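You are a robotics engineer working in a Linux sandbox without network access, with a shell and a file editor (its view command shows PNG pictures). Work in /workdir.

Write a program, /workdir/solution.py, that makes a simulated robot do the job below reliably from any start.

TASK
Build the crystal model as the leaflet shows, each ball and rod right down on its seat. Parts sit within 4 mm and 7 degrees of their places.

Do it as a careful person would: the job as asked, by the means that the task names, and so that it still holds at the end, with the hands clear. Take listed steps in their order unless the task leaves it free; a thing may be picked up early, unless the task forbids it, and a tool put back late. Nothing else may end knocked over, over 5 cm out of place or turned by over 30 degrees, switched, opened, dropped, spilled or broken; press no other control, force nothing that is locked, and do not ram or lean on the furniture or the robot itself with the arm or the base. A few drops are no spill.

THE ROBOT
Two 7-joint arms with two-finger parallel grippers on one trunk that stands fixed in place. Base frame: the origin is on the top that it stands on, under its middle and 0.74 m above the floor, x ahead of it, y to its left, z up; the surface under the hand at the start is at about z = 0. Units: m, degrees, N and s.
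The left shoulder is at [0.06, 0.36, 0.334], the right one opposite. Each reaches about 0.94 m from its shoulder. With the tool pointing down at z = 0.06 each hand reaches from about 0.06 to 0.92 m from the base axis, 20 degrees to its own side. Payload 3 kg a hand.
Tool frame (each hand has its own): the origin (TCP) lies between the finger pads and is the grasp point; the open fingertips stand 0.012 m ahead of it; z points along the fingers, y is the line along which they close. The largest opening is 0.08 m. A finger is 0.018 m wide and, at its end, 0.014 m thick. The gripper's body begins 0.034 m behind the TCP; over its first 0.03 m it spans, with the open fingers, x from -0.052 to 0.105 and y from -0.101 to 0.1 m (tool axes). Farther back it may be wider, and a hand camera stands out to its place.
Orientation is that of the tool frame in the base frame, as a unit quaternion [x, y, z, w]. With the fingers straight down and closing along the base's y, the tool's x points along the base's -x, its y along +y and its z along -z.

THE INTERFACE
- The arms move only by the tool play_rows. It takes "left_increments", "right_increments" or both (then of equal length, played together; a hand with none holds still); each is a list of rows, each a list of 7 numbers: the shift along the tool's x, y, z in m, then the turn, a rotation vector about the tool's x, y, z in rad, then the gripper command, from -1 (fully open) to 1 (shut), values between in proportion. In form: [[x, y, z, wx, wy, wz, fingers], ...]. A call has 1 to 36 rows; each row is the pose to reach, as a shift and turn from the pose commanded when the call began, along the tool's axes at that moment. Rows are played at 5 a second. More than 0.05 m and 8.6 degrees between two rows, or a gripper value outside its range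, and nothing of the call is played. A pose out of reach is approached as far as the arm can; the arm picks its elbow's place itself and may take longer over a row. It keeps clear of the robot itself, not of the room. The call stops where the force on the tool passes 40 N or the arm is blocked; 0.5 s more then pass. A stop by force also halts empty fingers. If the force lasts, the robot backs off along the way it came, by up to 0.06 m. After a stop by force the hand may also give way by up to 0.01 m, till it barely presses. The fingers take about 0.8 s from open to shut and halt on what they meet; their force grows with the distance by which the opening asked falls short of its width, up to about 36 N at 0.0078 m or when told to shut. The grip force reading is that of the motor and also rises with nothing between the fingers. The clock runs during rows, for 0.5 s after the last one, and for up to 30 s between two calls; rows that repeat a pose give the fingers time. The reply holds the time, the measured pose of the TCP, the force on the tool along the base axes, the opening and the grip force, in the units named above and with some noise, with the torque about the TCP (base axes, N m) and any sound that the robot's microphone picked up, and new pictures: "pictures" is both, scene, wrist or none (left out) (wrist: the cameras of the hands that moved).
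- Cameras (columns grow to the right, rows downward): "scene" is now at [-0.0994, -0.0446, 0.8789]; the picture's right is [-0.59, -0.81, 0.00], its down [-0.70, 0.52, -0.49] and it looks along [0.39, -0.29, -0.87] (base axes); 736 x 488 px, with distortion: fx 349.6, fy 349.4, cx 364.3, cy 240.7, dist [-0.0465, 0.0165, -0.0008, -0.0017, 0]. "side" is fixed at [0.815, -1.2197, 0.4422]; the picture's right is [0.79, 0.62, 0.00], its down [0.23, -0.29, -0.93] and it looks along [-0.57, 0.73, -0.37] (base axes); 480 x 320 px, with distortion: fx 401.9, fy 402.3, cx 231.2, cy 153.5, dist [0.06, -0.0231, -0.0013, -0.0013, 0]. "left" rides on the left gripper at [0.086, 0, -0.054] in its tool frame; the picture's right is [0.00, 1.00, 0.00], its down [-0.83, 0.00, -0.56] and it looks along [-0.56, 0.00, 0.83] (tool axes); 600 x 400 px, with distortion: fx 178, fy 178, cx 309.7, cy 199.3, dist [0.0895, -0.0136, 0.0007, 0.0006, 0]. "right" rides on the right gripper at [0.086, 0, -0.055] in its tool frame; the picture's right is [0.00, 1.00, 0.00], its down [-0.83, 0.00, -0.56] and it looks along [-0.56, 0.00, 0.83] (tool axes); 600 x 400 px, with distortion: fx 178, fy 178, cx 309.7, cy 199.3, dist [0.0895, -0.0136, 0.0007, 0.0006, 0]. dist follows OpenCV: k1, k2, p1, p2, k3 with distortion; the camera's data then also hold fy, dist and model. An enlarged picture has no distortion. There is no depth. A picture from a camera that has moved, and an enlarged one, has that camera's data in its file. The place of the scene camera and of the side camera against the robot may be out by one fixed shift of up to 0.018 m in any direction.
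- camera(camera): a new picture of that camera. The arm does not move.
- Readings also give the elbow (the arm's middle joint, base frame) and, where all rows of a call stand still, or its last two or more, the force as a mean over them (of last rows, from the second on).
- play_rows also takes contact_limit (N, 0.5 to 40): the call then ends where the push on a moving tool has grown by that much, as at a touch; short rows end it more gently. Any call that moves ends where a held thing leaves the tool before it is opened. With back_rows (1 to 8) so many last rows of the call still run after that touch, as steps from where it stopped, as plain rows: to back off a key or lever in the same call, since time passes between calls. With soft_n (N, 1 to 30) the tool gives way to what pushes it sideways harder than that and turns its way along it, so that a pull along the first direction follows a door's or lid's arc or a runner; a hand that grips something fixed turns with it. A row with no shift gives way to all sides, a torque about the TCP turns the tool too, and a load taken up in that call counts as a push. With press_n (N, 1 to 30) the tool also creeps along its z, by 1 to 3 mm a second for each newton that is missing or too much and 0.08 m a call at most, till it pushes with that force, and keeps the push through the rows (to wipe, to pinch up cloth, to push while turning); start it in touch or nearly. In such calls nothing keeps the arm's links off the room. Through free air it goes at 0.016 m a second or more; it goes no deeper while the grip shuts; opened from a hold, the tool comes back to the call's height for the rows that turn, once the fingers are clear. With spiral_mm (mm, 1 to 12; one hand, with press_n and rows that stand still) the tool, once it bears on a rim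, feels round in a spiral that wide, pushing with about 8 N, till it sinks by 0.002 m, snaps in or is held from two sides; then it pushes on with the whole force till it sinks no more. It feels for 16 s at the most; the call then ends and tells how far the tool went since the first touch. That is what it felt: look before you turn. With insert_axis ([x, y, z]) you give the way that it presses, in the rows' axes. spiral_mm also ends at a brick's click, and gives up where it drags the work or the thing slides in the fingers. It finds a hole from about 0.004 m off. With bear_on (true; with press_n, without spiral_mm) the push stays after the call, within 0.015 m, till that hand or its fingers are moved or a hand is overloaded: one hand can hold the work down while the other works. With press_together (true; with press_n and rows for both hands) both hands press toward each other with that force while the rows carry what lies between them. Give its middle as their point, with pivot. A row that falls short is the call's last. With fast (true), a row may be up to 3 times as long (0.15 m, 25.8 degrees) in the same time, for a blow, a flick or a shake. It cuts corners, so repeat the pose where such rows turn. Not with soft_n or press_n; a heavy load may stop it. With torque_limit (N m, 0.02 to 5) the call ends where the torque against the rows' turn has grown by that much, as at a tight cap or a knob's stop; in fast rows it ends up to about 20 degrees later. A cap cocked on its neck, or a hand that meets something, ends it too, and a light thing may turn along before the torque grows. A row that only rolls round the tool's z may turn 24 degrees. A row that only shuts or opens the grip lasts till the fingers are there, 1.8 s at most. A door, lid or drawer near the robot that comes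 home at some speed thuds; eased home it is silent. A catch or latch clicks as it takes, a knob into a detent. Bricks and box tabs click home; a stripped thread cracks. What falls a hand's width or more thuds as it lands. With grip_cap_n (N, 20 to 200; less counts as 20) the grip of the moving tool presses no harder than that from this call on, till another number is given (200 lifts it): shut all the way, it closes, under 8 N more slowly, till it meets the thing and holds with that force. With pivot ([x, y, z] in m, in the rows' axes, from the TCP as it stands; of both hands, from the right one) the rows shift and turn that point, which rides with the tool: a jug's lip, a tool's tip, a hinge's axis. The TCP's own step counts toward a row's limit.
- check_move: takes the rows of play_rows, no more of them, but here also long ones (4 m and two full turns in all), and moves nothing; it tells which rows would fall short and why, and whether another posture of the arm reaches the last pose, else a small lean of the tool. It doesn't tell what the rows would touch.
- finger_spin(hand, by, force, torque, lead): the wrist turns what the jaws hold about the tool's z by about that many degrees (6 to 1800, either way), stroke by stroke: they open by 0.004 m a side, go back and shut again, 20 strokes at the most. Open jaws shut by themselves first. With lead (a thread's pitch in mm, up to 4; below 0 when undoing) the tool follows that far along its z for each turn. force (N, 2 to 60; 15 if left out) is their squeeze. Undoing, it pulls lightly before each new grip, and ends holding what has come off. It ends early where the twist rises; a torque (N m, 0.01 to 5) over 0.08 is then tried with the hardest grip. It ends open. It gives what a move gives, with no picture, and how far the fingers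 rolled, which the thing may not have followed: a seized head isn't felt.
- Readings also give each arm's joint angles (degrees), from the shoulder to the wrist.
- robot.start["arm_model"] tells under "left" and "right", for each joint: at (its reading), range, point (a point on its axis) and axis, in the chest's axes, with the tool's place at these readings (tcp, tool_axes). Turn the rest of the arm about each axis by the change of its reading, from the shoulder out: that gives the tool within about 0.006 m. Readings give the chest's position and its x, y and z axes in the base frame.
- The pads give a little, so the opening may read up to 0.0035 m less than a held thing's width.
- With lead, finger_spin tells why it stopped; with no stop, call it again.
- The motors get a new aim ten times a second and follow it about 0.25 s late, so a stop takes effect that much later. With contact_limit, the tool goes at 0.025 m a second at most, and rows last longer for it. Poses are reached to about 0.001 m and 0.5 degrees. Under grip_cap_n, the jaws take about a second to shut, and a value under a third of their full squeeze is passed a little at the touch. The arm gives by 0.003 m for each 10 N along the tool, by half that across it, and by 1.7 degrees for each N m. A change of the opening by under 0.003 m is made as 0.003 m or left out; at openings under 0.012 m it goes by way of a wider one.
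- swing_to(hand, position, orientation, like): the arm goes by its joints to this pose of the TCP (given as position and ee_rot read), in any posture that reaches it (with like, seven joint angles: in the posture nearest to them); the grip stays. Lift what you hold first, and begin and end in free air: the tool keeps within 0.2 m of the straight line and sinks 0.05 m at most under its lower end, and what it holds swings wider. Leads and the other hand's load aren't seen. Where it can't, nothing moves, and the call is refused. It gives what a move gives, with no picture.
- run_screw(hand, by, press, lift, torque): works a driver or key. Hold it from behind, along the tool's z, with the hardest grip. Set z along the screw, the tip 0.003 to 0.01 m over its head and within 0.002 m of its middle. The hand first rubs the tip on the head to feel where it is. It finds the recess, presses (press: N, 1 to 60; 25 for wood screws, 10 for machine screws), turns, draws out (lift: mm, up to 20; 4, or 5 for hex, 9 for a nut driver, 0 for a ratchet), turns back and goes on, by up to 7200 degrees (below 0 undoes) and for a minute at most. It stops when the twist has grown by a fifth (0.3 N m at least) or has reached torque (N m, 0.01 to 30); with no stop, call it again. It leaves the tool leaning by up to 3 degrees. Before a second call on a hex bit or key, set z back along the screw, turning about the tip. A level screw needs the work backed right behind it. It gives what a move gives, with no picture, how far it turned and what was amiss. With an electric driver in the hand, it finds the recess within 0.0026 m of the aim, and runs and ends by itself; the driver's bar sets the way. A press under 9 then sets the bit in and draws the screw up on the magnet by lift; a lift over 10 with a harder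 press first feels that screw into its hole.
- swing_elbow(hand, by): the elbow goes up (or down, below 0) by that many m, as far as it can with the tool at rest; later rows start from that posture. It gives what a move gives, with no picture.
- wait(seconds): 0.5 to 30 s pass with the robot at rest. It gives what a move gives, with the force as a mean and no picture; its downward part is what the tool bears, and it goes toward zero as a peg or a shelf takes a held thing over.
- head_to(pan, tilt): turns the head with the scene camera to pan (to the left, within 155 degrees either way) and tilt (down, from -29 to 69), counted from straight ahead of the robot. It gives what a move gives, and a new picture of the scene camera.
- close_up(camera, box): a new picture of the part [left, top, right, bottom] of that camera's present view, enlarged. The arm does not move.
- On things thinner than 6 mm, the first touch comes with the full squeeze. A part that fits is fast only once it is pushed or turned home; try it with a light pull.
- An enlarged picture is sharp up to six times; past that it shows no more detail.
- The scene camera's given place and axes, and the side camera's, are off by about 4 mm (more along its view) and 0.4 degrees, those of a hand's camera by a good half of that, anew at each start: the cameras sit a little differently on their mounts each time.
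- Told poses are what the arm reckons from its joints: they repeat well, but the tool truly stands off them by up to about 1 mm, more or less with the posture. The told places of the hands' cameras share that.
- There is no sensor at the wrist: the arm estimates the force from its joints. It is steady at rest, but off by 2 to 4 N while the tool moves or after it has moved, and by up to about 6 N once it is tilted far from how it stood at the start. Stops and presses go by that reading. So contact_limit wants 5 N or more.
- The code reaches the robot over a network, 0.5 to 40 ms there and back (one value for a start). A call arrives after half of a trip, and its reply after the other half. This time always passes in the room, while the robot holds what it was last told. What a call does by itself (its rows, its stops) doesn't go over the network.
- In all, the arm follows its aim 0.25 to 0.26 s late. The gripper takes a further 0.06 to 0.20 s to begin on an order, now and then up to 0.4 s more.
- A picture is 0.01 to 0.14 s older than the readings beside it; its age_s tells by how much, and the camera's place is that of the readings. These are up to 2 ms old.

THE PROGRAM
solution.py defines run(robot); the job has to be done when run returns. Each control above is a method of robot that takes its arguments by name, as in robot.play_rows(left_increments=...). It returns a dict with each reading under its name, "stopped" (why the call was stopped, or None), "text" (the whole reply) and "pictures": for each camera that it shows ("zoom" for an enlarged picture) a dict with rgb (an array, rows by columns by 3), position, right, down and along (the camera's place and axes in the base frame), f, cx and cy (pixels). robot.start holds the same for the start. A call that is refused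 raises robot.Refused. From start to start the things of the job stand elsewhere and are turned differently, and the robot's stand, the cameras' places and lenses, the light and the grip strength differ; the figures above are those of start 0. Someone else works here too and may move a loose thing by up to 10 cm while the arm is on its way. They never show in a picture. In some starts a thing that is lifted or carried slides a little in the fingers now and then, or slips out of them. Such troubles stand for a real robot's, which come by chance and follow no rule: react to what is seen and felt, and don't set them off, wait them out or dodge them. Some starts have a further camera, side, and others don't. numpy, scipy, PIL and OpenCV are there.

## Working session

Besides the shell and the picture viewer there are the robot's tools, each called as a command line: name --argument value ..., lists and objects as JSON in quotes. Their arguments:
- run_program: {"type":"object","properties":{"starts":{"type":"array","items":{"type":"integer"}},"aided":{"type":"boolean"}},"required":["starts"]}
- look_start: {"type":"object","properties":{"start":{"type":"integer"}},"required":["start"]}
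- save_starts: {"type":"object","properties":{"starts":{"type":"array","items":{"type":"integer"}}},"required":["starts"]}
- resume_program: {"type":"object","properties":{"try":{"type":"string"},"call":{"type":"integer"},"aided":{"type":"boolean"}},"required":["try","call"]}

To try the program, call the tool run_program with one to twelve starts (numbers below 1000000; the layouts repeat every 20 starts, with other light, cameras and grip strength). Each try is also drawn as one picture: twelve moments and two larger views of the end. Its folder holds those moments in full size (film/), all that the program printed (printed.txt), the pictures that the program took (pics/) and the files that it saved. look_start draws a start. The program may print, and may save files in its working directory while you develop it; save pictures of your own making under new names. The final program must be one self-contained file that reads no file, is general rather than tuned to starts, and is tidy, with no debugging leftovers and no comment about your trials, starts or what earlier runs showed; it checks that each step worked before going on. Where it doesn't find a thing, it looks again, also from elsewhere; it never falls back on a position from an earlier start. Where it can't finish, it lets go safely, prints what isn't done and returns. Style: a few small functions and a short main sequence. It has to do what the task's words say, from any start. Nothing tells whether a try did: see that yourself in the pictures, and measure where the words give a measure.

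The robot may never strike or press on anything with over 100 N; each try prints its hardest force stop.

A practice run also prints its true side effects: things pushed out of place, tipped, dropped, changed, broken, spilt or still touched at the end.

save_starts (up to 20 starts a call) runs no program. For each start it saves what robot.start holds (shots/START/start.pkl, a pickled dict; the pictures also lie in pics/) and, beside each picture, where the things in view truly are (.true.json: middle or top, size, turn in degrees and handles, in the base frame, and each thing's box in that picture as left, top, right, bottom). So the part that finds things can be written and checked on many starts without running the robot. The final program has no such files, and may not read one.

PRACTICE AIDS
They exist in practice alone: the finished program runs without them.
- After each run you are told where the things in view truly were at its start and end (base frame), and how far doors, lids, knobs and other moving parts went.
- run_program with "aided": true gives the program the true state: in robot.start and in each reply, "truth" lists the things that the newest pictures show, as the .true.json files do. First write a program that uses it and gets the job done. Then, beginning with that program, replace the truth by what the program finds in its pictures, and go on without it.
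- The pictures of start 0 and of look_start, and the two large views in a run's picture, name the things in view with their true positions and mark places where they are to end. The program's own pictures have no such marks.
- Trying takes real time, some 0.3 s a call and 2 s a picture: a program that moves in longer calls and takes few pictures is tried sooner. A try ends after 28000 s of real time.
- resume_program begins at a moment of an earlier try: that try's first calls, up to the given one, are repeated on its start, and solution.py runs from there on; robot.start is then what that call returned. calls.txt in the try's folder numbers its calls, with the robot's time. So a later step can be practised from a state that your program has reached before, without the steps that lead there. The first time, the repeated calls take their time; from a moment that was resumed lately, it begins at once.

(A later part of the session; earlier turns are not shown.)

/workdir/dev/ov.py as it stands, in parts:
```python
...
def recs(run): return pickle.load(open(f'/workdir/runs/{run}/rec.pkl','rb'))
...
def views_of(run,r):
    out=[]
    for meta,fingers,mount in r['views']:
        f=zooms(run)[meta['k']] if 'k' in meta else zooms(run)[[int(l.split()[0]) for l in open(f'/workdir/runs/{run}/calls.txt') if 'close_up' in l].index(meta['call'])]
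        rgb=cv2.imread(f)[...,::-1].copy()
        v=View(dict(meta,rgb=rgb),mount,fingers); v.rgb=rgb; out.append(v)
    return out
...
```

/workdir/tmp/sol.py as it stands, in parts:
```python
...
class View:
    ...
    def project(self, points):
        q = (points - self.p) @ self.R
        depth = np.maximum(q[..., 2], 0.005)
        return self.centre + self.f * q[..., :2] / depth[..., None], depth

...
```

```bash
cd /workdir; cat src/d_arm.py src/e_plan.py
```

```text
# ---------------------------------------------------------------- the arm

SHOULDER = np.array([0.06, -0.36, 0.0])
DOWN = turn('y', 180)
WRIST = 0.207                   # from the TCP back to the wrist


class Trouble(Exception):
    """A step did not go as planned."""


def tool(yaw, tilt=0.0):
    """The fingers point down, then lean by tilt with the camera's side up."""
    return turn('z', yaw) @ DOWN @ turn('y', tilt)


def raised(pose, height):
    return pose[0] + height * UP, pose[1]


def radius(p):
    """The distance from the arm's column."""
    return norm((p - SHOULDER)[..., :2])


def wrist_yaw(p, R):
    """How far the hand is turned about the upright against its bearing from the arm's column."""
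    upright = R @ DOWN.T
    yaw = np.arctan2(upright[..., 1, 0] - upright[..., 0, 1], upright[..., 0, 0] + upright[..., 1, 1])
    return (np.degrees(yaw) - heading(p - SHOULDER) + 135) % 360 - 135


def posture(p, R):
    """A pose as its distance and bearing from the arm's column, its height, its yaw against that bearing, and its lean."""
    bearing, yaw = heading(p - SHOULDER), wrist_yaw(p, R)
    return np.r_[radius(p), bearing, p[2], yaw, Rot.from_matrix(turn('z', -bearing - yaw) @ R @ DOWN.T).as_rotvec()]


def sweep(start, goal):
    """Poses from one pose to another, well round the column and within the wrist's travel."""
    a, b = posture(*start), posture(*goal)
    first, last = (radius(p - WRIST * R[:, 2]) for p, R in (start, goal))
    count = int(max(norm(goal[0] - start[0]) / 0.03, abs(b[1] + b[3] - a[1] - a[3]) / 12, norm(b[4:] - a[4:]) / 0.2))
    poses = []
    for k, (r, bearing, z, yaw, *lean) in enumerate(np.linspace(a, b, count + 2)):
        R, out = turn('z', bearing + yaw) @ Rot.from_rotvec(lean).as_matrix() @ DOWN, turn('z', bearing)[:, 0]
        p, least = SHOULDER + r * out + z * UP, min(0.34, first + 0.02 * k, last + 0.02 * (count + 1 - k))
        poses.append((p + out * max(0.0, least - radius(p - WRIST * R[:, 2])), R))
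    return poses


def in_steps(poses, step):
    """The way from the first pose through the others, by at most that step and 7 degrees at a time."""
    steps = []
    for (p0, R0), (p1, R1) in zip(poses, poses[1:]):
        spin = Rot.from_matrix(R0.T @ R1).as_rotvec()
        shares = np.linspace(0, 1, int(max(norm(p1 - p0) / step, np.degrees(norm(spin)) / 7)) + 2)[1:, None]
        steps += zip(p0 + shares * (p1 - p0), R0 @ Rot.from_rotvec(shares * spin).as_matrix())
    return steps


HUB = np.array([0.46, -0.53, 0.38]), tool(0, 19)        # in free air; here the arm changes its posture
DETOUR = 5                                              # the cost of taking a load there


class Linkage:
    """Foresees the postures of the arm, which follows its tool with the least motion of its joints."""

    def __init__(self, start):
        model, chest = start['arm_model']['right'], np.array(start['chest axes'])
        self.zero, self.limits = np.radians(model['at']), np.radians(model['range']).T
        self.points = start['chest position'] + np.vstack([model['point'], model['tcp']]) @ chest
        self.axes, self.R = model['axis'] @ chest, (model['tool_axes'] @ chest).T
        self.postures = np.radians([(-23 - roll, -5, roll, 118, 0, 86, -23) for roll in range(-60, 61, 15)])
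        for _ in range(6):
            self.postures = self.step(self.postures, *HUB)[0]

    def step(self, q, p, R):
        """Move each row of joint angles toward a pose; also returns how tight it was for the arm."""
        turns = [Rot.from_rotvec(np.outer(a, axis)).as_matrix() for a, axis in zip((q - self.zero).T, self.axes)]
        frames = np.array(list(itertools.accumulate(turns, np.matmul)))
        links, axes = (np.einsum('jnab,jb->jna', frames, v) for v in (np.diff(self.points, axis=0), self.axes))
        levers = np.cumsum(links[::-1], axis=0)[::-1]
        J = np.dstack([np.cross(axes, levers), axes]).transpose(1, 2, 0)
        way = np.c_[p - self.points[0] - levers[0], Rot.from_matrix(R @ (frames[-1] @ self.R).swapaxes(1, 2)).as_rotvec()]
        free = np.ones(q.shape, bool)
        for _ in range(2):
            JT = J.swapaxes(1, 2) * free[..., None]
            wish = q + (JT @ np.linalg.solve(J @ JT + 2e-5 * np.eye(6), way[..., None]))[..., 0]
            moved = np.clip(wish, *self.limits)
            free &= moved == wish
        left = way - np.einsum('nij,nj->ni', J, moved - q)
        elbow, wrist = self.points[0] + links[:3].sum(axis=0), links[:5].sum(axis=0)
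        astray = box_distance(elbow, ((-0.06, -1, 0.44), (1, -0.2, 1)))
        folded = np.maximum(0.185 - np.minimum(norm(wrist - 0.07 * axes[1]), norm(wrist + 0.07 * axes[1])), 0)
        cramped = np.maximum(1 - np.minimum(moved - self.limits[0], self.limits[1] - moved) / 0.14, 0)
        return moved, norm(np.c_[astray / 0.028, folded / 0.013, cramped, left[:, :3] / 0.001, left[:, 3:] / 0.007])

    def hardship(self, q, poses):
        """For each posture to start from, how hard the way through the poses is. It is infinite where a joint runs out,
        the wrist comes near the shoulder, or the elbow near the wall behind, the trunk or the things on the table."""
        worst, travel = np.zeros(len(q)), 0
        for pose in in_steps(poses, 0.015):
            before, (q, tight) = q, self.step(q, *pose)
            worst, travel = np.maximum(worst, tight), travel + norm(q - before)
        return np.where(worst < 1.6, 2 * worst ** 2 + 0.1 * travel, np.inf)


class Arm:
    """The right arm with its camera, and what it holds (in the tool's axes)."""

    def __init__(self, robot):
        self.robot, self.state, self.linkage = robot, robot.start, Linkage(robot.start)
        self.opening, self.load, self.mount = 0.08, None, np.zeros(6)
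        self.lens = robot.start['pictures'].get('right') or robot.camera(camera='right')['pictures']['right']
        self.eye = Thing('camera', *camera_pose(self.lens)).seen_from(*self.pose)

    @property
    def pose(self):
        return np.array(self.state['right_position']), Rot.from_quat(self.state['right_ee_rot']).as_matrix()

    @property
    def gap(self):
        return self.state['right_finger_gap']

    def held(self):
        return [self.load.moved(*self.pose)] if self.load else []

    def note(self, reply):
        """Take in the readings after a move."""
        self.state = reply
        if self.load and self.gap < 0.4 * self.load.shape.width:
            kind, self.load = self.load.kind, None
            raise Trouble(f'the {kind} slipped out of the fingers')

    def rows(self, poses):
        p0, R0 = self.pose
        fingers, spin, rows = float(np.clip(1 - self.opening / 0.04, -1, 1)), np.zeros(3), []
        for p, R in poses:
            short = Rot.from_matrix(R0.T @ R).as_rotvec()
            spin = min(short, short - 2 * np.pi * unit(short), key=lambda way: norm(way - spin))
            rows.append([*((p - p0) @ R0).tolist(), *spin.tolist(), fingers])
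        return rows

    def play(self, poses, **limits):
        self.note(self.robot.play_rows(right_increments=self.rows(poses), **limits))

    def follow(self, poses, step=0.04, **limits):
        """Go through the poses, by at most step a row, and come to rest; returns why it was stopped, if it was."""
        steps = in_steps([self.pose, *poses, poses[-1]], step)
        while steps:
            turned = np.array([norm(row[3:6]) for row in self.rows(steps[:36])])
            count = int(np.argmax(np.r_[turned > 2.8, True]))
            self.play(steps[:count], **limits)
            if self.state['stopped']:
                return self.state['stopped']
            p, R = steps[count - 1]
            if 'out of reach' in self.state['text'] and norm(self.pose[0] - p) + 0.1 * norm((self.pose[1] - R).ravel()) > 0.005:
                raise Trouble('a pose was out of reach')
            steps = steps[count:]
        return None

    def move(self, poses, step=0.04, **limits):
        stopped = self.follow(poses, step, **limits)
        if stopped:
            raise Trouble(f'a move was stopped: {stopped}')

    def hardship(self, poses):
        return self.linkage.hardship(np.radians([self.state['right_joint angles']]), [self.pose] + poses)[0]

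    def reaches(self, poses):
        """Whether the arm can go through these poses from where it is."""
        keys = [poses[i] for i in np.unique(np.linspace(0, len(poses) - 1, 36).round().astype(int))]
        try:
            return 'every row is in reach' in self.robot.check_move(right_increments=self.rows(keys))['text']
        except self.robot.Refused:
            return False

    def swing(self, joints):
        """Take up another posture at the hub."""
        with suppress(self.robot.Refused):
            self.note(self.robot.swing_to(hand='right', position=HUB[0].tolist(), like=np.degrees(joints).tolist(),
                                          orientation=Rot.from_matrix(HUB[1]).as_quat().tolist()))

    def grip(self, opening):
        self.opening = opening
        self.play([self.pose] * 2)

    def picture(self, box, in_the_way=()):
        p, R = self.pose
        fingers = [p + block(*corners) @ R.T for corners in hand_boxes(self.gap)[:5]]
        fingers += [thing.at(cloud) for thing in in_the_way for cloud, _ in thing.shape.solids]
        reply = self.robot.close_up(camera='right', box=[int(edge) for edge in box])
        return View(reply['pictures']['zoom'], self.mount, fingers)

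    def look(self, points, margin=6):
        """An enlarged picture of the part of the camera's view that holds these points."""
        q = self.eye.moved(*self.pose).local(points)
        xy = np.clip(q[:, :2] / np.maximum(q[:, 2:], 0.01), -1.5, 1.5)
        squared, k = np.sum(xy ** 2, axis=1, keepdims=True), self.lens.get('dist', (0, 0))
        uv = self.lens['f'] * xy * (1 + k[0] * squared + k[1] * squared ** 2) + [self.lens['cx'], self.lens['cy']]
        size = np.array(self.lens['rgb'].shape[1::-1])
        low, high = np.clip(uv.min(axis=0) - margin, 0, size), np.clip(uv.max(axis=0) + margin, 0, size)
        half = size * np.clip(np.max((high - low) / size), 1 / 6, 1) / 2
        middle = np.clip((low + high) / 2, half, size - half)
        return self.picture([*(middle - half), *(middle + half)])

    def viewpoint(self, target, yaw, tilt, distance):
        """The pose from which the camera has the target a little above the middle of its picture."""
        R = tool(yaw, tilt)
        return target - R @ (self.eye.p + distance * self.eye.R @ unit(np.array([0, -0.4, 1]))), R


# ---------------------------------------------------------------- choosing grips and ways

OPENING = {'green ball': 0.05, 'red ball': 0.048, 'stemmed ball': 0.048, 'centre rod': 0.024, 'corner rod': 0.024,
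           'frame': 0.02}


def clearance(P, R, gap, things, load=None):
    """For each pose, the room that the gripper and its load have among the things; flat tops count 2 mm more."""
    boxes, spheres = hand_boxes(gap), np.vstack([np.zeros((0, 4))] + [t.beads() for t in things])
    spheres = spheres[box_distance(spheres[:, :3], (P.min(axis=0), P.max(axis=0))) < 0.33]
    local = spheres[:, :3] @ R - P[:, None] @ R
    pose, sphere = np.nonzero((np.abs(local[..., 0] - 0.025) < 0.13) & (np.abs(local[..., 1]) < 0.15) & (local[..., 2] < 0.06))
    room = np.full(len(P), 0.04)
    np.minimum.at(room, pose, np.min([box_distance(local[pose, sphere], box) for box in boxes], axis=0) - spheres[sphere, 3])
    own = np.vstack([np.c_[block(*box), np.full(8, -0.002)] for box in boxes] + ([load.beads()] if load else []))
    for bead in load.beads()[::2] if load else ():
        room = np.minimum(room, np.min(norm(local - bead[:3]) - spheres[:, 3], axis=1, initial=1) - bead[3])
    points = P[:, None] + own[:, :3] @ R.transpose(0, 2, 1)
    heights = [points[..., 2]] + [box_distance(t.local(points), t.shape.box) for t in things if t.shape.box is not None]
    return np.minimum(room, np.min(np.array(heights) - own[:, 3], axis=(0, 2)))


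def strain(P, R):
    """How awkward each pose is for the arm: 0 for an easy one, infinite beyond its travel."""
    wrist, yaw = radius(P - WRIST * R[..., 2]), wrist_yaw(P, R)
    cost = (np.maximum(0.3 - wrist, 0) / 0.03) ** 2 + (np.maximum(wrist - 0.68, 0) / 0.05) ** 2 + ((yaw - 40) / 150) ** 4
    cost += (np.maximum(0.135 - radius(P + R @ [0.11, 0, -0.06]), 0) / 0.015) ** 2      # the camera nears the column
    possible = (wrist > 0.262) & (yaw > -98) & (yaw < 178) & (R[:, 2, 2] < 0.3) & (np.abs(R[:, 2, 1]) < 0.55)
    possible &= P[:, 1] < 0.17
    return np.where(possible, cost + 3 * np.abs(R[:, 2, 1]), np.inf)


def hand_poses(load, part, things):
    """The poses that have the load where that part is and can be reached from above, each after its cost."""
    if part.kind == 'frame':
        turns = part.R @ turn('z', np.arange(0, 360, 90)[:, None])
    else:
        slant = turn('z', heading(part.axis)) @ turn('y', angle(part.axis, UP))
        turns = slant @ turn('z', np.arange(0, 360, 10)[:, None])
    if part.kind != 'stemmed ball' and part.axis[2] < 0.9:      # either end can be its top
        turns = np.vstack([turns, turns @ turn('x', 180)])
    R = turns @ load.R.T
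    P = part.p - R @ load.p
    cost = strain(P, R)
    P, R, cost = P[cost < np.inf], R[cost < np.inf], cost[cost < np.inf]

    def room(among, lifts):
        stack = np.vstack([P + lift * UP for lift in lifts]), np.vstack([R] * len(lifts))
        return clearance(*stack, OPENING[part.kind], among).reshape(len(lifts), -1).min(axis=0)

    if not len(P):
        return []
    free = room([t for t in things if t is not part], (0, 0.02, 0.05))
    cost += 3 * (np.maximum(0.014 - free, 0) / 0.01) ** 2 + 5 * (free < 0.004)
    good = (free > 0.002) & (room([part], (0.006, 0.012, 0.02, 0.03)) > 0.001)
    return [(cost[i], (P[i], R[i])) for i in np.argsort(cost) if good[i]]


def holds(kind):
    """The ways in which the fingers can hold a part of that kind, as its poses in the tool's axes."""
    shape, part = SHAPES[kind], Thing(kind, np.zeros(3))
    spots, tilts, rolls, depths = [(0, 0, shape.hold)], range(-72, 100, 6), (0, -10, 10, -18, 18), (0.003, 0.008)
    if shape.hold:
        rolls, depths = [0], [0.003, 0.007]
    if kind == 'frame':
        spots, tilts, rolls, depths = [(0, 0.07, 0), (0, -0.07, 0)], (0, 8, 15, 28), [0], (0.005, 0.0095)
    turns = [tool(0, tilt) @ turn('x', roll) for tilt in tilts for roll in rolls]
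    return [part.seen_from(spot - depth * R[:, 2], R) for R in turns for spot in spots for depth in depths]


def awkwardness(load):
    """A hold is the worse the more the hand leans, the shallower it is and the less of the load the camera sees."""
    cost = (angle(load.axis, -UP) / 60) ** 2 + 0.3 * (load.axis[0] < -0.1)
    cost += (load.at([0, 0, load.shape.hold])[2] > 0.006) * (2 if load.kind == 'frame' else 0.5)
    if load.shape.stems:
        tilt = np.degrees(np.arctan2(load.axis[0], -load.axis[2]))
        cost += np.clip((tilt - 19) / 8, 0, 2) ** 2
    return cost


def yaw_cost(a, b):
    return abs(wrist_yaw(*a) - wrist_yaw(*b)) / 400


def transfers(parts, goal, things):
    """Plans (cost, part, grip, load, placing) to bring a part to the goal; parts maps each to a cost of its own."""
    fixed = [t for t in things if t not in parts or norm(t.p - goal.p) > 0.12]
    options = [(load, hand_poses(load, goal, fixed)[:3]) for load in holds(goal.kind)]
    options = sorted((o for o in options if o[1]), key=lambda o: awkwardness(o[0]) + o[1][0][0])
    plans, counts = [], dict.fromkeys(parts, 0)
    for (load, placings), part in itertools.product(options, parts):
        if counts[part] < 14:
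            grips = hand_poses(load, part, things)[:3]
            counts[part] += bool(grips)
            plans += [(parts[part] + awkwardness(load) + a + b + yaw_cost(grip, placing), part, grip, load, placing)
                      for a, grip in grips for b, placing in placings]
    return sorted(plans, key=lambda plan: plan[0])


def ranked(options, toil):
    """Options, each led by its cost, in the order of that plus their toil, which is only worked out as far as needed."""
    waiting = []
    for option in sorted(options, key=lambda option: option[0]):
        waiting = sorted(waiting + [(option[0] + toil(*option), option)], key=lambda pair: pair[0])
        while waiting and waiting[0][0] < option[0] + 1.2:
            yield waiting.pop(0)[1]
    yield from (option for total, option in waiting if total < np.inf)


def seat_pose(load, goal, R):
    """The pose of the hand, turned as little as can be from R, that has its load at the goal."""
    R = align(R @ load.axis, goal.axis) @ R
    if load.kind == 'frame':
        R = turn('z', (heading(goal.R[:, 0]) - heading(R @ load.R[:, 0]) + 45) % 90 - 45) @ R
    return goal.p - R @ load.p, R


def route(start, goal, gap, things, load=None):
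    """Poses that lead straight up from the start, across as low as leaves room, and straight down to the goal."""
    P, R = map(np.array, zip(*sweep(start, goal)))
    while P[:, 2].min() < 0.42 and clearance(P, R, gap, things, load).min() < 0.028:
        P[:, 2] = np.maximum(P[:, 2], P[:, 2].min() + 0.015)
    across = list(zip(P, R))
    return across[:1] + across + across[-1:] + [goal]
```

```bash
cd /workdir; cat src/f_job.py
```

```text
# ---------------------------------------------------------------- the bench


@dataclass
class Bench:
    """What is known of the table: the plates, the loose parts and the parts on their seats."""
    arm: Arm
    plates: dict = field(default_factory=dict)
    loose: list = field(default_factory=list)
    built: dict = field(default_factory=dict)
    filled: set = field(default_factory=set)        # every seat that has had its part
    failures: int = 0                               # with the part that is in the fingers

    @property
    def things(self):
        return [*self.plates.values(), *self.built.values(), *self.loose]

    def goal(self, seat):
        return Thing(seat.kind, self.plates[seat.plate].at(seat.spot), self.plates[seat.plate].R)

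    def next_seats(self):
        """The empty seats of the first unfinished step; the nearest, where the arm needs most room, comes first."""
        empty = next(filter(None, ([seat for seat in step if seat not in self.built] for step in LEAFLET)), [])
        return sorted(empty, key=lambda seat: radius(self.goal(seat).p))

    def spare_seats(self, kinds):
        free = [seat for seat in SPARE if seat.kind in kinds and all(distance(self.goal(seat), t) > 0.003 for t in self.loose)]
        return sorted(free, key=lambda seat: -radius(self.goal(seat).p))[:3]

    def route(self, stops, load, without=None):
        """The way from each of these poses to the next."""
        gap, things = max(self.arm.opening, self.arm.gap), [t for t in self.things if t is not without]
        return [pose for a, b in zip(stops, stops[1:]) for pose in route(a, b, gap, things, load)]

    def toil(self, stops, load, without=None):
        """How hard it is for the arm, in its best posture, to get to these poses in turn and away again."""
        way, linkage = self.route([HUB, *stops, HUB], load, without), self.arm.linkage
        return linkage.hardship(linkage.postures, [HUB] + way).min()


def go(bench, goal, work=(), onward=None):
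    """Travel to the goal, in a posture in which the arm can also go through the poses of its work there and on from it.
    Returns whether there was such a way. With a load, the posture is only changed where it has to be."""
    arm = bench.arm
    rest = [*work, goal] + (onward or bench.route([goal, HUB], arm.load))
    direct = arm.hardship(bench.route([arm.pose, goal], arm.load) + rest)
    fresh = arm.linkage.hardship(arm.linkage.postures, [HUB] + bench.route([HUB, goal], arm.load) + rest)
    step = 0.03 if arm.load else 0.045
    if direct > fresh.min() + (DETOUR if arm.load else 0.5):
        arm.move(bench.route([arm.pose, HUB], arm.load), step)
        arm.swing(arm.linkage.postures[fresh.argmin()])
    way = bench.route([arm.pose, goal], arm.load)
    if arm.hardship(way + rest) == np.inf or not arm.reaches(way + [*work] * 3):
        return False
    arm.move(way, step)
    return True


def visit(bench, poses):
    """Bring the hand to each of these poses that is free and in reach, from the nearer end of the row."""
    arm = bench.arm
    for p, R in min(poses, poses[::-1], key=lambda row: norm(row[0][0] - arm.pose[0])):
        free = p[1] < 0.12 and clearance(p[None], R[None], arm.gap, bench.things, arm.load)[0] > 0.02
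        if free and go(bench, (p, R)):
            yield


def look_round(bench, thing, margin):
    """Enlarged pictures of a thing from three sides."""
    arm, bearing = bench.arm, heading(thing.p - SHOULDER)
    poses = [arm.viewpoint(thing.p, bearing + yaw, tilt, 0.4) for yaw, tilt in ((-65, 30), (0, 40), (75, 30))]
    return [arm.look(extent(thing, margin)) for _ in visit(bench, poses)]


def overview(bench, spread, jitter):
    """Pictures of the whole work area from above, from a zigzag of places that widens with the spread."""
    arm, middle = bench.arm, bench.plates['base'].p[0] if bench.plates else 0.32
    row = np.linspace(-0.95, -0.13, 5) if spread % 2 else np.linspace(-1.02, 0, 6)
    poses = [arm.viewpoint(np.array([middle - 0.055, y + jitter, 0]), 0, 19 - 4.5 * spread * (-1) ** i, 0.46)
             for i, y in enumerate(row)]
    return [arm.picture((170, top, 430, top + 173), arm.held()) for _ in visit(bench, poses) for top in (0, 85)]


def second_look(bench, part):
    """A part that isn't upright, as enlarged pictures show it; or None."""
    views, others = look_round(bench, part, 0.025), [t for t in bench.things if t is not part]
    if len(views) < 2:
        return part
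    if part.shape.radius:
        return identify(Thing(part.shape.colour, part.p), views, others)
    return next((rod for share, rod in find_shafts(views, others) if share > 0.65), None)


def calibrate(bench, views):
    """Find how the camera sits on the hand, from views of the base from several sides."""
    base = find_square(views, 'base', [])
    if not base:
        raise Trouble('the base was not found')
    views = look_round(bench, base, 0.012) + views
    for reach in (0.006, 0.002):
        fit([base], views, [base], (0.005, 0.005, 0.001), (0, 0, 2), reach, mount=bench.arm.mount)


def standing_rods(bench, views):
    """The corner rods that stand in the rack or on a seat that still counts as empty."""
    places = [bench.goal(seat) for seat in SPARE + bench.next_seats() if seat.kind == 'corner rod']
    shares = {rod: fit([rod], views, bench.things + [rod], (0.001, 0.001, 0.0005), 0, 0.002)
              for rod in places if all(distance(rod, t) > 0 for t in bench.loose)}
    return sorted((rod for rod in shares if shares[rod] > 0.5), key=shares.get, reverse=True)[:missing(bench, 'corner rod')]


def missing(bench, kind):
    """How many parts of that kind are not accounted for."""
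    wanted = sum(seat.kind == kind for step in LEAFLET for seat in step)
    return wanted - sum(t.kind == kind for t in bench.things + bench.arm.held())


def leaflet_wall(tray):
    """The leaflet leans back behind the tray; this slab stands in front of wherever it may be."""
    R, foot = turn('y', 68), np.array([tray.at(tray.shape.marks[0][0])[:, 0].min() - 0.015, -0.75, 0])
    return Thing('leaflet', foot - R @ [0.14, 0, 0.1], R)


def find_plates(bench, views, scene):
    plates = {kind: find_square(views, kind, scene, bench.plates.get(kind)) for kind in ('base', 'rack', 'tray')}
    for kind, plate in plates.items():
        if not plate:
            raise Trouble(f'the {kind} was not found')
    if bench.plates:
        quarters = np.round((heading(bench.plates['base'].R[:, 0]) - heading(plates['base'].R[:, 0])) / 90)
        plates['base'].R = plates['base'].R @ turn('z', 90 * quarters)
    bench.plates = dict(plates, leaflet=leaflet_wall(plates['tray']))


def take_stock(bench, views):
    """Work out from these views where everything is, and which of the seated parts are still on their seats."""
    def unseated(parts):
        return [b for b in balls if all(norm(b.p - t.p) > 0.012 for t in parts if t.shape.radius)]

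    def present(part):
        found = any(norm(b.p - part.p) < 0.003 for b in balls)
        return found or fit([part], views, scene, 0.001, 0.5) > 0.3

    balls = [ball for colour in CHROMA for ball in find_balls(views, colour)]
    find_plates(bench, views, [*bench.built.values(), *unseated(bench.built.values())])
    seated = {seat: bench.goal(seat) for seat in bench.filled}
    scene = [*bench.plates.values(), *seated.values(), *unseated(seated.values())]
    bench.built = {seat: bench.goal(seat) for seat, part in seated.items() if present(part)}
    bench.loose = unseated(bench.built.values())
    bench.loose = list(filter(None, [identify(b, views, [t for t in bench.things if t is not b]) for b in bench.loose]))
    if missing(bench, 'frame'):
        bench.loose += filter(None, [find_frame(views, bench.things)])
    bench.loose += standing_rods(bench, views)


def survey(bench, attempt):
    """Look over the table, from more and more places till all parts are accounted for."""
    views = []
    for spread in (1, 2, 3):
        views += overview(bench, spread, 0.02 * ((attempt + 1) % 3 - 1))
        if len(views) < 6:
            raise Trouble('the arm could not look over the table')
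        if not bench.arm.mount.any():
            calibrate(bench, views)
        take_stock(bench, views)
        if not any(missing(bench, kind) for kind in OPENING):
            break
    askew = [t for t in bench.loose if t.shape.radius and t.axis[2] < 0.9999]
    bench.loose = list(filter(None, [second_look(bench, t) if t in askew else t for t in bench.loose]))
    for _, rod in find_shafts(views, bench.things)[:4] if missing(bench, 'corner rod') > 0 else ():
        if missing(bench, 'corner rod') > 0:
            bench.loose += filter(None, [second_look(bench, rod)])


# ---------------------------------------------------------------- looking closely

def close_ups(arm, thing):
    """Enlarged pictures of a part: of its ball, its ends or its eyes."""
    shape = thing.shape
    heights = [0] * bool(shape.radius) + [0.014 - shape.foot] * bool(shape.stems) + [shape.foot - 0.01] * bool(shape.hold)
    spots = [((0, 0, z), 0.021) for z in heights] or [((*at, 0), 0.035) for at in CORNERS]
    return [arm.look(thing.at(spot) + r * WAYS) for spot, r in spots]


def spot_part(bench, part):
    """Look again where a loose part lies."""
    before, views = part.copy(), close_ups(bench.arm, part)
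    twist = (0.3, 0.3, 2) if part.axis[2] > 0.9999 else 3
    for reach in (0.003, 0.007):
        part.p, part.R = before.p, before.R
        share = fit([part], views, bench.things, (0.002, 0.002, 0.0007), twist, reach)
        if share > 0.6:
            break
    if share < 0.4 or norm(part.p - before.p) > 0.008:
        raise Trouble(f'the {part.kind} is not where it was')


def rocked(frame):
    """The frame tipped a little either way about each of its sides."""
    sides = [(frame.at((*at, 0)), frame.R @ turn('z', 90 * i)) for i, at in enumerate(EDGES)]
    return [frame.seen_from(p, R).moved(p, R @ turn('y', tip)) for p, R in sides for tip in (-5, -2.5, 2.5, 5)]


def slips(bench, part, views):
    """Guesses at how a part may lie after it has slid or swung in the fingers. A rod that points at the camera
    shows too little to be borne out."""
    p, R = bench.arm.pose
    if part.shape.width < 0.02:
        shifts = ([-s * part.axis for s in np.arange(-0.012, 0.033, 0.004)] if part.shape.hold else
                  [R @ (x, 0, z) for x in np.arange(-0.024, 0.025, 0.008) for z in (0, 0.005)])
        guesses = [part.moved(shift).seen_from(p, R).moved(p, R @ turn('y', pitch))
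                   for shift in shifts for pitch in range(-24, 25, 4 if part.shape.hold else 8)]
        return [t for t in guesses if not part.shape.hold or 13 < angle(t.axis, views[0].p - t.p) < 167]
    ball = Thing(part.shape.colour, part.p)
    fit([ball], views, bench.things + [ball], 0.005, 0, 0.008)
    part, ways = Thing(part.kind, ball.p, part.R), WAYS[angle(WAYS, part.axis) < 50]
    if part.shape.stems:
        return aim_stem(part, views, bench.things, ways)
    swung = [part.turned(R @ turn('y', pitch) @ R.T) for pitch in range(-45, 46, 10)]
    return [aim_bore(part, views, bench.things, ways, held=True)[0]] + swung


def spot_load(bench):
    """Look how the part lies in the fingers; where it isn't as expected, search for it."""
    arm = bench.arm

    def match(part, views, slack=1):
        share = fit([part], views, bench.things + [part], slack * np.array([0.0012, 0.0007, 0.0012]),
                    slack * np.array([1.5, 2, 1.5]), 0.003 + 0.001 * slack, arm.pose[1])
        if part.shape.stems or not part.shape.radius:
            return share
        plain, = bore_contrast(part, views, bench.things, part.axis[None], held=True)
        return share - 0.3 + np.clip(2 * plain, 0, 0.3)

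    def settle(part, views, slack):
        merits = {part: match(part, views, slack)}
        if part.kind == 'frame' and merits[part] < 0.85:
            merits.update((guess, match(guess, views)) for guess in rocked(part))
        return max(merits.items(), key=lambda pair: pair[1])

    expected, = arm.held()
    views = close_ups(arm, expected)
    part, merit = settle(expected.copy(), views, 1)
    if merit < (0.86 if part.shape.hold else 0.72):
        views.append(arm.look(extent(part, 0.025)))
        guess = max(slips(bench, expected, views), key=lambda guess: match(guess, views, 2))
        other, other_merit = settle(guess, close_ups(arm, guess), 2)
        if other_merit > merit + 0.05:
            part, merit = other, other_merit
    if merit < 0.35:
        raise Trouble(f'the {part.kind} was not made out in the fingers')
    arm.load = part.seen_from(*arm.pose)


def spot_seat(bench, seat):
    """Look again where the seat's plate stands with all that is on it, most closely at the seat."""
    arm, goal, plate = bench.arm, bench.goal(seat), bench.plates[seat.plate]
    socket, before = goal.p - (goal.shape.foot - seat.depth) * UP, plate.p
    views = [arm.look(extent(plate)), arm.look(socket + block([-0.03] * 3, [0.03, 0.03, 0.01]))]
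    body = [plate] + [part for other, part in bench.built.items() if other.plate == seat.plate]
    share = fit(body, views, bench.things + arm.held(), (0.002, 0.002, 0.0007), (0, 0, 0.7))
    if share < 0.4 or norm(plate.p - before) > 0.006:
        raise Trouble(f'the {plate.kind} is not where it was')
    if goal.shape.stems:
        fit(body, views[1:], bench.things + arm.held(), (0.001, 0.001, 0), 0, 0.0015, near=socket)


# ---------------------------------------------------------------- taking and seating a part

def urgency(bench, part):
    """A cost for each part: those that have strayed onto the base go first, then those that crowd the frame."""
    on_base = np.abs(bench.plates['base'].local(part.p)[:2]).max() < 0.12
    return -10 * on_base + sum(30 * norm(part.p - t.p) for t in bench.loose if t.kind == 'frame' and not part.shape.stems)


def reach_for(bench, targets):
    """Bring the open hand above a part that can go to the first of these seats; returns it, its grip and the load."""
    def toil(_, part, grip, load, placing):
        return sum(bench.toil(stops, load, part) for stops in ([[grip, placing]] if direct else [[grip], [placing]]))

    for seat, direct in itertools.product(targets, (True, False)):
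        parts = {t: urgency(bench, t) for t in bench.loose if t.kind == seat.kind}
        bench.arm.opening = OPENING[seat.kind]
        for _, part, grip, load, placing in ranked(transfers(parts, bench.goal(seat), bench.things)[:180:3], toil):
            above = raised(grip, max(extent(part, 0.035)[:, 2].max() - grip[0][2], 0.05))
            if go(bench, above, [grip], bench.route([above, *[placing] * direct, HUB], load, part)):
                return part, grip, load
    raise Trouble(f'no {targets[0].kind} was found that can be brought to its seat')


def take(bench, targets):
    """Pick up a part for one of these seats."""
    arm = bench.arm
    part, grip, load = reach_for(bench, targets)
    hand, planned = Thing('hand', *grip).seen_from(part.p, part.R), load.moved(*grip).seen_from(part.p, part.R)
    spot_part(bench, part)
    hand = hand.moved(part.p, part.R)
    arm.move([raised((hand.p, hand.R), 0.025)], 0.02)
    arm.move([(hand.p, hand.R)], 0.005, contact_limit=10)
    arm.grip(0)
    if abs(arm.gap + 0.0015 - part.shape.width) > 0.003:
        raise Trouble(f'the fingers missed the {part.kind}')
    bench.loose.remove(part)
    bench.failures = 0
    arm.load = planned.moved(part.p, part.R).seen_from(*arm.pose)
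    arm.load.p[1] = load.p[1]
    arm.move([raised(arm.pose, 0.012), raised(arm.pose, 0.05)], 0.012)


def carry(bench, targets):
    """Bring the load to above the first of these seats that it can get to; returns that seat."""
    def toil(_, pose):
        direct = arm.hardship(bench.route([arm.pose, pose, HUB], arm.load))
        return direct if direct < np.inf else DETOUR + bench.toil([pose], arm.load)

    arm = bench.arm
    spot_load(bench)
    for seat in (seat for seat in targets if seat.kind == arm.load.kind):
        for _, pose in ranked(hand_poses(arm.load, bench.goal(seat), bench.things), toil):
            if go(bench, raised(pose, seat.depth + 0.04), [pose]):
                return seat
    raise Trouble(f'the {arm.load.kind} cannot be brought to a seat as it is held')


def line_up(bench, seat, nudge):
    """Bring the load to just above its seat by sight, nudged toward the camera; returns the pose that seats it."""
    arm = bench.arm
    for height in (0.012, 0.003):
        spot_load(bench)
        if angle(arm.held()[0].axis, UP) > 8:
            raise Trouble(f'the {seat.kind} has swung in the fingers')
        spot_seat(bench, seat)
        p, R = seat_pose(arm.load, bench.goal(seat), arm.pose[1])
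        if clearance(p[None], R[None], OPENING[seat.kind], bench.things)[0] < 0:
            raise Trouble(f'there is no room to seat the {seat.kind} as it is held')
        pose = p + nudge * unit(R @ arm.eye.p * [1, 1, 0]), R
        arm.move([raised(pose, seat.depth + height + 0.005), raised(pose, seat.depth + height)], 0.005, contact_limit=14)
    return pose


def press_home(bench, seat, pose):
    """Lower the load till it bears firmly; returns how far short of its seat it then is."""
    arm = bench.arm
    for limit in (12, 24):
        if not arm.follow([raised(pose, -0.01)], 0.003, contact_limit=limit):
            return np.inf
        short = arm.pose[0][2] - pose[0][2]
        if not 0.002 < short < seat.depth - 0.003:
            break
    if short < 0.005:
        spot_load(bench)
        part, = arm.held()
        short = max(norm(part.p - bench.goal(seat).p), angle(part.axis, UP) / 2000)
    return short


def put(bench, seat):
    """Put the load on its seat, let it go and see that it sits there."""
    arm, side = bench.arm, 1
    for nudge in (0, 0.0015, -0.0015, 0.003, -0.003):
        pose = line_up(bench, seat, side * nudge)
        short = press_home(bench, seat, pose)
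        if short < 0.0035:
            break
        if not nudge and short < seat.depth:
            side = -1
        arm.move([raised(arm.pose, 0.012), raised(pose, seat.depth + 0.025)], 0.008)
    else:
        raise Trouble(f'the {seat.kind} did not go onto its seat')
    arm.load, part = None, bench.goal(seat)
    bench.loose.append(part)
    arm.grip(OPENING[seat.kind])
    arm.move([raised(arm.pose, 0.01), raised(arm.pose, 0.06)], 0.015)
    share = fit([part], close_ups(arm, part), bench.things, (0.001, 0.001, 0.002), 1.5)
    if share < 0.45 or norm(part.p - bench.goal(seat).p) > 0.0035:
        raise Trouble(f'the {seat.kind} does not sit on its seat')
    if seat in SPARE:
        raise Trouble(f'the {seat.kind} had to be set down on the way')
    bench.loose.remove(part)
    bench.built[seat] = bench.goal(seat)
    bench.filled.add(seat)


def set_down(bench):
    """Lay the load down at a free spot, best between the tray's rails, where nothing rolls away."""
    arm, tray = bench.arm, bench.plates['tray']
    others = [t for t in bench.things if t is not tray]
    spots = [tray.at((x, y, TRAY_TOP)) for y in (0, 0.09, -0.09) for x in (-0.03, -0.08, 0.02, 0.07)]
    for spot, yaw in itertools.product(spots, (0, 90, -60, 150)):
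        R = tool(heading(spot - SHOULDER) + yaw)
        spheres = arm.load.moved(np.zeros(3), R).beads()
        p = spot - [*spheres[:, :2].mean(axis=0), min(-0.012, np.min(spheres[:, 2] - spheres[:, 3]))]
        if clearance(p[None], R[None], 0.05, others, arm.load)[0] > 0.004 and go(bench, (p + 0.04 * UP, R), [(p, R)]):
            arm.follow([(p - 0.005 * UP, R)], 0.004, contact_limit=8)
            kind, arm.load = arm.load.kind, None
            raise Trouble(f'the {kind} had to be laid down on the way')
    raise Trouble(f'no free spot was found for the {arm.load.kind}')


# ---------------------------------------------------------------- the job

def make_room(arm):
    """Park the left hand aside, and stretch the right arm till its elbow is well off the wall behind."""
    start = arm.robot.start
    way = ([0.52, 0.42, 0.38] - np.array(start['left_position'])) @ Rot.from_quat(start['left_ee_rot']).as_matrix()
    shifts = np.linspace(0 * way, way, int(norm(way) / 0.04) + 2)[1:]
    arm.note(arm.robot.play_rows(left_increments=[[*shift.tolist(), 0, 0, 0, -1] for shift in shifts]))
    p, R = arm.pose
    arm.follow([(p + max(0.43 - radius(p), 0) * unit((p - SHOULDER) * [1, 1, 0]), R)])


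def build(bench):
    """Fill the empty seats in the leaflet's order. A part that keeps failing as it is held is put by and taken anew."""
    arm = bench.arm
    while empty := bench.next_seats():
        spare = bench.spare_seats({thing.kind for thing in empty + arm.held()})
        if not arm.load:
            take(bench, empty + spare)
        if bench.failures > 1 + bool(spare):
            set_down(bench)
        put(bench, carry(bench, spare if bench.failures > 1 else empty + spare))


def back_off(arm):
    """Get clear of the work after a trouble."""
    with suppress(Trouble):
        if not arm.load:
            arm.grip(max(arm.gap + 0.008, 0.024))
        p, R = arm.pose
        ways = (in_steps([(p, R), (p + 0.06 * UP + out * unit(p - SHOULDER) * [1, 1, 0], R)], 0.015) for out in (0, 0.015, 0.03, 0.06))
        for way in itertools.islice(filter(arm.reaches, ways), 1):
            arm.follow(way)


def run(robot):
    bench = Bench(Arm(robot))
    make_room(bench.arm)
    for attempt in range(20):
        try:
            survey(bench, attempt)
            if not bench.next_seats():
                print('The model is built.')
                return
            build(bench)
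        except Trouble as trouble:
            print(f'Looking again: {trouble}.')
            bench.failures += 1
            back_off(bench.arm)
    if bench.arm.load:
        with suppress(Trouble):
            set_down(bench)
        back_off(bench.arm)
    print('Not on its seat:', ', '.join(seat.kind for step in LEAFLET for seat in step if seat not in bench.built))
```

```bash
cd /workdir; cat dev/ov.py; cat dev/wrap.py; cat dev/mk.sh; cat tmp/t45.py; cat dev/e8.py
```

```text
# usage: ov.py RUN COLS WIDTH idx... [-g gain] : overlay of fits (after) on their views
import sys; sys.path.insert(0,'/workdir/dev')
from vis import *
def recs(run): return pickle.load(open(f'/workdir/runs/{run}/rec.pkl','rb'))
import os
def zooms(run): return sorted(glob.glob(f'/workdir/runs/{run}/pics/*_zoom.png'),key=lambda f:int(os.path.basename(f).split('_')[0]))
def views_of(run,r):
    out=[]
    for meta,fingers,mount in r['views']:
        f=zooms(run)[meta['k']] if 'k' in meta else zooms(run)[[int(l.split()[0]) for l in open(f'/workdir/runs/{run}/calls.txt') if 'close_up' in l].index(meta['call'])]
        rgb=cv2.imread(f)[...,::-1].copy()
        v=View(dict(meta,rgb=rgb),mount,fingers); v.rgb=rgb; out.append(v)
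    return out
def scene_of(r,after=True):
    scene=[Thing(*x) for x in r['scene']]
    things=[scene[t] if isinstance(t,int) else Thing(*t) for t in r['things']]
    if after:
        for t,a in zip(things,r['after']): t.p,t.R=a[1],a[2]
    return things,scene
if __name__=='__main__':
    a=sys.argv[1:]; gain=1; raw='-r' in a
    if raw: a.remove('-r')
    if '-g' in a: i=a.index('-g'); gain=float(a[i+1]); del a[i:i+2]
    run,cols,w=a[0],int(a[1]),int(a[2]); R=recs(run); ims=[]
    for s in a[3:]:
        i,_,sel=s.partition(':'); r=R[int(i)]; things,scene=scene_of(r); V=views_of(run,r)
        if sel: V=[V[int(k)] for k in sel.split(',')]
        for v in V:
            im=draw(v,[] if raw else (things or [t for t in scene if t.kind!='leaflet']),scene,gain=gain)
            cv2.putText(im,f"#{i} {r['who']}",(8,30),0,1,(0,255,255),2); ims.append(im)
    mont(ims,cols,w=w)


# ================= development wrapper =================
import pickle as _pk, time as _tm, sys as _sys, os as _os, traceback as _tb
_LOGF=open('log.txt','w'); _REC=[]; _S={'n':0,'t':0,'truth':[],'fit':0}
def _log(*a):
    print(f"[{_S['n']:4d} {_S['t']:6.1f}]",*a,file=_LOGF); _LOGF.flush()
def _mm(v): return '('+' '.join(f'{x*1e3:.1f}' for x in v)+')'
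class _Robot:
    def __init__(s,r): s._r=r; s.start=r.start; s.Refused=r.Refused
    def __getattr__(s,name):
        f=getattr(s._r,name)
        def g(**k):
            _S['n']+=1
            try: r=f(**k)
            except s._r.Refused as e:
                _log('REFUSED',name,e); _S['n']-=1; raise
            if 'clock' in r: _S['t']=r['clock']
            if r.get('truth'): _S['truth']=r['truth']
            extra=[l[:160] for l in r['text'].split('\n') if l and not l.startswith(('left_','right_','chest','head','clock','right joints allow','stopped in'))]
            if name in ('swing_elbow','swing_to') or name=='play_rows' and 'right_increments' in k:
                err=''
                if 'goal' in _S:
                    (p,R),ld=_S.pop('goal'); p1,R1=np.array(r['right_position']),Rot.from_quat(r['right_ee_rot']).as_matrix(); tip=ld.at([0,0,-ld.shape.foot]) if ld else np.zeros(3)
                    err='err '+_mm(p1-p)+(' tip '+_mm(p1+R1@tip-p-R@tip) if ld else '')
                _log('  play' if name=='play_rows' else '  '+name,len(k.get('right_increments',())),k.get('contact_limit',''),_mm(r['right_position']),err,'F',r['right_force'],'gap',r['right_finger_gap'],'q',np.round(r['right_joint angles']).astype(int),'elb',np.round(r['right_elbow'],2),(r['stopped'] or '')[:70],extra or '')
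            elif name=='check_move' and 'every row is in reach' not in r['text']: _log('  check',r['text'][:260].replace('\n',' '))
            elif name=='close_up': r['pictures']['zoom']['call']=_S['n']
            return r
        return g
_P0=Arm.play
def _play(s,poses,**k):
    _S['goal']=poses[-1],s.load; return _P0(s,poses,**k)
Arm.play=_play
_V0=View.__init__
def _vinit(s,picture,mount,fingers=()):
    _V0(s,picture,mount,fingers); s.meta={k:v for k,v in picture.items() if k!='rgb'}; s.mount=mount
View.__init__=_vinit
def _pack(t): return (t.kind,t.p.copy(),t.R.copy())
def _truth(t):
    key={'base':'base','frame':'frame','stemmed ball':'stemmed'}.get(t.kind,t.kind); c=t.at([0,0,{'base':.018,'stemmed ball':-.0415}.get(t.kind,0)])
    T=[x for x in _S['truth'] if key in x['name'] and (t.kind!='red ball' or 'stemmed' not in x['name']) and norm(np.array(x['centre'])-c)<.025]
    return f"true-est {_mm(np.array(T[0]['centre'])-c)} tilt {T[0]['tilt']}" if T else ''
_fit0=fit
def fit(things,views,scene,shift,twist,reach=0.003,axes=np.eye(3),mount=None,near=None):
    who=_sys._getframe(1).f_code.co_name; b=things[0].copy()
    rec=dict(who=who,n=_S['n'],things=[scene.index(t) if t in scene else _pack(t) for t in things],scene=[_pack(t) for t in scene],views=[(v.meta,v.fingers,v.mount.copy()) for v in views],args=(shift,twist,reach,axes,None,near))
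    s=_fit0(things,views,scene,shift,twist,reach,axes,mount,near); t=things[0]
    rec['after']=[_pack(x) for x in things]; rec['share']=s
    if who=='match': who='spot_load' if _sys._getframe(2).f_code.co_name=='settle' else ''; rec['who']=who
    if who in ('calibrate','spot_load','spot_part','spot_seat','put'):
        _REC.append(rec); _log(f'#{len(_REC)-1}',who+'*'*(near is not None),t.kind,f'share {s:.2f} d',_mm((t.p-b.p)@axes),'rot',np.round(np.degrees(Rot.from_matrix(t.R@b.R.T).as_rotvec())@axes,1),f'tilt {angle(t.axis,UP):.1f}',_truth(t))
    return s
def _wrap(name,after=None):
    f=globals()[name]
    def g(*a,**k):
        t=_tm.process_time()
        try: r=f(*a,**k)
        except Trouble as e:
            _log('TROUBLE in',name,':',e); raise
        if after: after(a,r,_tm.process_time()-t)
        return r
    globals()[name]=g
def _keep(who,views,things):
    _REC.append(dict(who=who,n=_S['n'],views=[(v.meta,v.fingers,v.mount.copy()) for v in views],scene=[_pack(x) for x in things],things=[],after=[])); return f'#{len(_REC)-1}'
def _desc(x): return f'{x.kind} {_mm(x.p)} tilt {angle(x.axis,UP):.0f} head {heading(x.axis):.0f} {_truth(x)}'
def _stock(a,r,t):
    b=a[0]; _log(_keep('stock',a[1],b.things),f'STOCK cpu {t:.1f} mount',_mm(b.arm.mount),'missing',{k:missing(b,k) for k in OPENING if missing(b,k)},'built',len(b.built),[_desc(x) for x in b.loose if angle(x.axis,UP)>2])
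_wrap('take_stock',_stock)
_id0=identify
def identify(ball,views,scene):
    r=_id0(ball,views,scene)
    if _sys._getframe(1).f_code.co_name=='second_look': _log(_keep('second',views,scene+[r]*bool(r)),'SECOND',r and _desc(r))
    return r
_wrap('find_shafts',lambda a,r,t:_log(_keep('shafts',a[0],a[1]+[x for _,x in r[:1]]),f'SHAFTS cpu {t:.1f}',[f'{s:.2f} '+_desc(x)[11:] for s,x in r[:4]]))
_wrap('slips',lambda a,r,t:_log(_keep('slips',a[2],a[0].things+[a[1]]),'SEARCH',a[1].kind))
import json as _js
_START=_os.getcwd().rsplit('start',1)[-1]; _SAB=_js.load(open('/workdir/dev/sab.json')).get(_START,[]); _CNT={}
def _took(a,r,t):
    b=a[0]; arm=b.arm; k=arm.load.kind; _CNT[k]=_CNT.get(k,0)+1; ax=arm.load.axis
    _log(f'TOOK {k} cpu {t:.1f} posture',np.round(posture(*arm.pose),2),'load',_mm(arm.load.p),f'tilt {np.degrees(np.arctan2(ax[0],-ax[2])):.0f} roll {np.degrees(np.arcsin(ax[1])):.0f}')
    for kind,n,d,tilt in _SAB:
        if kind==k and n==_CNT[k]:
            p,R=arm.pose; arm.move([(p+np.array(d),R@turn('y',tilt))],0.01); arm.load=None; arm.grip(OPENING[k]); _log('SABOTAGE',k); raise Trouble('practice drop')
_wrap('take',_took)
_wrap('put',lambda a,r,t:_log(f'PUT {a[1].kind} {len(a[0].built)} cpu {t:.1f} posture',np.round(posture(*a[0].arm.pose),2)))
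_wrap('press_home',lambda a,r,t:_log(f'  short {r*1e3:.1f}'))
for _n in ('carry','survey'): _wrap(_n)
_run0=run
def run(robot):
    np.set_printoptions(suppress=True,linewidth=200)
    try: _run0(_Robot(robot))
    except Exception:
        _log(_tb.format_exc()); raise
    finally: _log(f'END cpu {_tm.process_time():.0f}'); _pk.dump(_REC,open('rec.pkl','wb'))
#!/bin/bash
cd /workdir; cat src/*.py > solution.py; [ "$1" = clean ] || cat dev/wrap.py >> solution.py; python3 -m py_compile solution.py && wc -l solution.py
import sys; sys.path.insert(0,'/workdir/dev')
from ov import *
def d(s,x): return f'{s:.2f} {(x.p*1e3).round(1)} t{angle(x.axis,UP):.0f} h{heading(x.axis):.0f}'
rng=np.random.default_rng(1)
for run,i,p,h in (('020_start37',111,(348.5,-312,30.4),-71),('020_start37',124,(348.5,-312,30.4),-71),('020_start37',213,(271,-610,8),-27),('020_start33',105,(395.5,-240.5,31),-45),('020_start33',140,(395.5,-240.5,31),-45)):
    R=recs(run); V=views_of(run,R[i]); sc=scene_of(R[i])[1][:-1]; out=[]; t=time.time()
    for k in range(5):
        rod=Thing('corner rod',np.array(p)/1e3+rng.normal(size=3)*0.005,align(UP,turn('z',h)[:,0]+rng.normal(size=3)*0.07))
        out.append(d(*hone_shaft(rod,V,sc,0.028)))
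    print(run,i,f'{(time.time()-t)/5:.1f}s',out,flush=True)


def _exp(robot):
    rng=np.random.default_rng(int(_START)); bench=Bench(Arm(robot)); arm=bench.arm; make_room(arm); survey(bench,0)
    base,rack=bench.plates['base'].p,bench.plates['rack'].p
    for k in range(4):
        try:
            take(bench,LEAFLET[3])
            p,R=arm.pose
            if k:
                to=rack+(base-rack)*(0,rng.uniform(.3,.6),rng.uniform(.7,1.1),rng.uniform(1.3,1.7))[k]+np.r_[rng.uniform(-.04,.06),0,0]; to[2]=rng.uniform(.2,.27)
                go(bench,(to,tool(heading(to-SHOULDER)+20,15)))
            arm.load=None; arm.grip(0.03); arm.move([raised(arm.pose,0.05)])
        except Trouble as e: _log('trouble',e); arm.load=None; arm.grip(0.03); back_off(arm)
    robot.wait(seconds=5); T=[]
    _P=Arm.picture
    def pic(s,*a):
        v=_P(s,*a)
        for t in _S['truth']:
            if t['name']=='corner rod' and all(norm(np.subtract(t['centre'],u['centre']))>.004 for u in T): T.append(t)
        return v
    Arm.picture=pic; views=[]
    for spread in (1,2):
        views+=overview(bench,spread,0)
        take_stock(bench,views)
    _keep('data',views,bench.things); _REC[-1]['truth']=list(T); _log('RODS',T)
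    for t in list(T):
        if t['tilt']>5 and t['centre'][2]>0:
            rod=Thing('corner rod',np.array(t['centre']),turn('z',t['yaw'])@turn('y',90))
            v=[arm.look(rod.p+0.085*WAYS) for _ in visit(bench,[arm.viewpoint(rod.p,heading(rod.p-SHOULDER)+yaw,tilt,0.4) for yaw,tilt in ((-65,30),(0,40),(75,30))])]
            _keep('near',v,bench.things); _REC[-1]['truth']=t
_run0=_exp
```

```bash
cd /workdir; cat > tmp/t50.py <<'E'
import sys; sys.path.insert(0,'/workdir/dev')
from ov import *
ims=[]
for s,i in ((101,11),(101,12),(103,10),(103,11),(104,11),(105,11)):
    run=f'021_start{s}'; R=recs(run); r=R[i]; V=views_of(run,r); c=np.array(r['truth']['centre'])
    print(s,i,r['truth'],[v.rgb.shape for v in V],[round(v.f) for v in V])
    for v in V[:3]:
        uv,d=v.project(c); h=int(0.085*v.f/d); u,w=uv.astype(int)
        im=cv2.copyMakeBorder(v.rgb,h,h,h,h,cv2.BORDER_CONSTANT)[w:w+2*h,u:u+2*h]
        ims.append(cv2.resize(im,(400,400),interpolation=cv2.INTER_AREA))
while len(ims)%6: ims.append(0*ims[0])
cv2.imwrite('tmp/a.png',np.vstack([np.hstack(ims[k:k+6]) for k in range(0,len(ims),6)])[...,::-1])
E
python3 tmp/t50.py
```

```text
101 11 {'name': 'corner rod', 'centre': [0.329, -0.518, 0.026], 'size': [0.01, 0.01, 0.135], 'yaw': 85.0, 'tilt': 90, 'foot_top_z': [0.02, 0.032]} [(396, 600, 3), (396, 600, 3), (396, 600, 3)] [676, 676, 675]
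101 12 {'name': 'corner rod', 'centre': [0.18, -0.601, 0.01], 'size': [0.01, 0.01, 0.135], 'yaw': -145.0, 'tilt': 95, 'foot_top_z': [-0.003, 0.022]} [(396, 600, 3), (396, 600, 3), (396, 600, 3)] [675, 680, 684]
103 10 {'name': 'corner rod', 'centre': [0.218, -0.621, 0.005], 'size': [0.01, 0.01, 0.135], 'yaw': 87.0, 'tilt': 90, 'foot_top_z': [-0.002, 0.012]} [(396, 600, 3), (396, 600, 3), (396, 600, 3)] [684, 680, 676]
103 11 {'name': 'corner rod', 'centre': [0.236, -0.431, 0.026], 'size': [0.01, 0.01, 0.135], 'yaw': 86.0, 'tilt': 90, 'foot_top_z': [0.019, 0.033]} [(396, 600, 3), (396, 600, 3), (396, 600, 3)] [672, 676, 680]
104 11 {'name': 'corner rod', 'centre': [0.267, -0.655, 0.018], 'size': [0.01, 0.01, 0.135], 'yaw': -154.0, 'tilt': 84, 'foot_top_z': [0.004, 0.033]} [(396, 600, 3), (396, 600, 3), (396, 600, 3)] [680, 675, 680]
105 11 {'name': 'corner rod', 'centre': [0.227, -0.627, 0.005], 'size': [0.01, 0.01, 0.135], 'yaw': 83.0, 'tilt': 90, 'foot_top_z': [-0.001, 0.011]} [(396, 600, 3), (396, 600, 3), (396, 600, 3)] [680, 675, 684]
```

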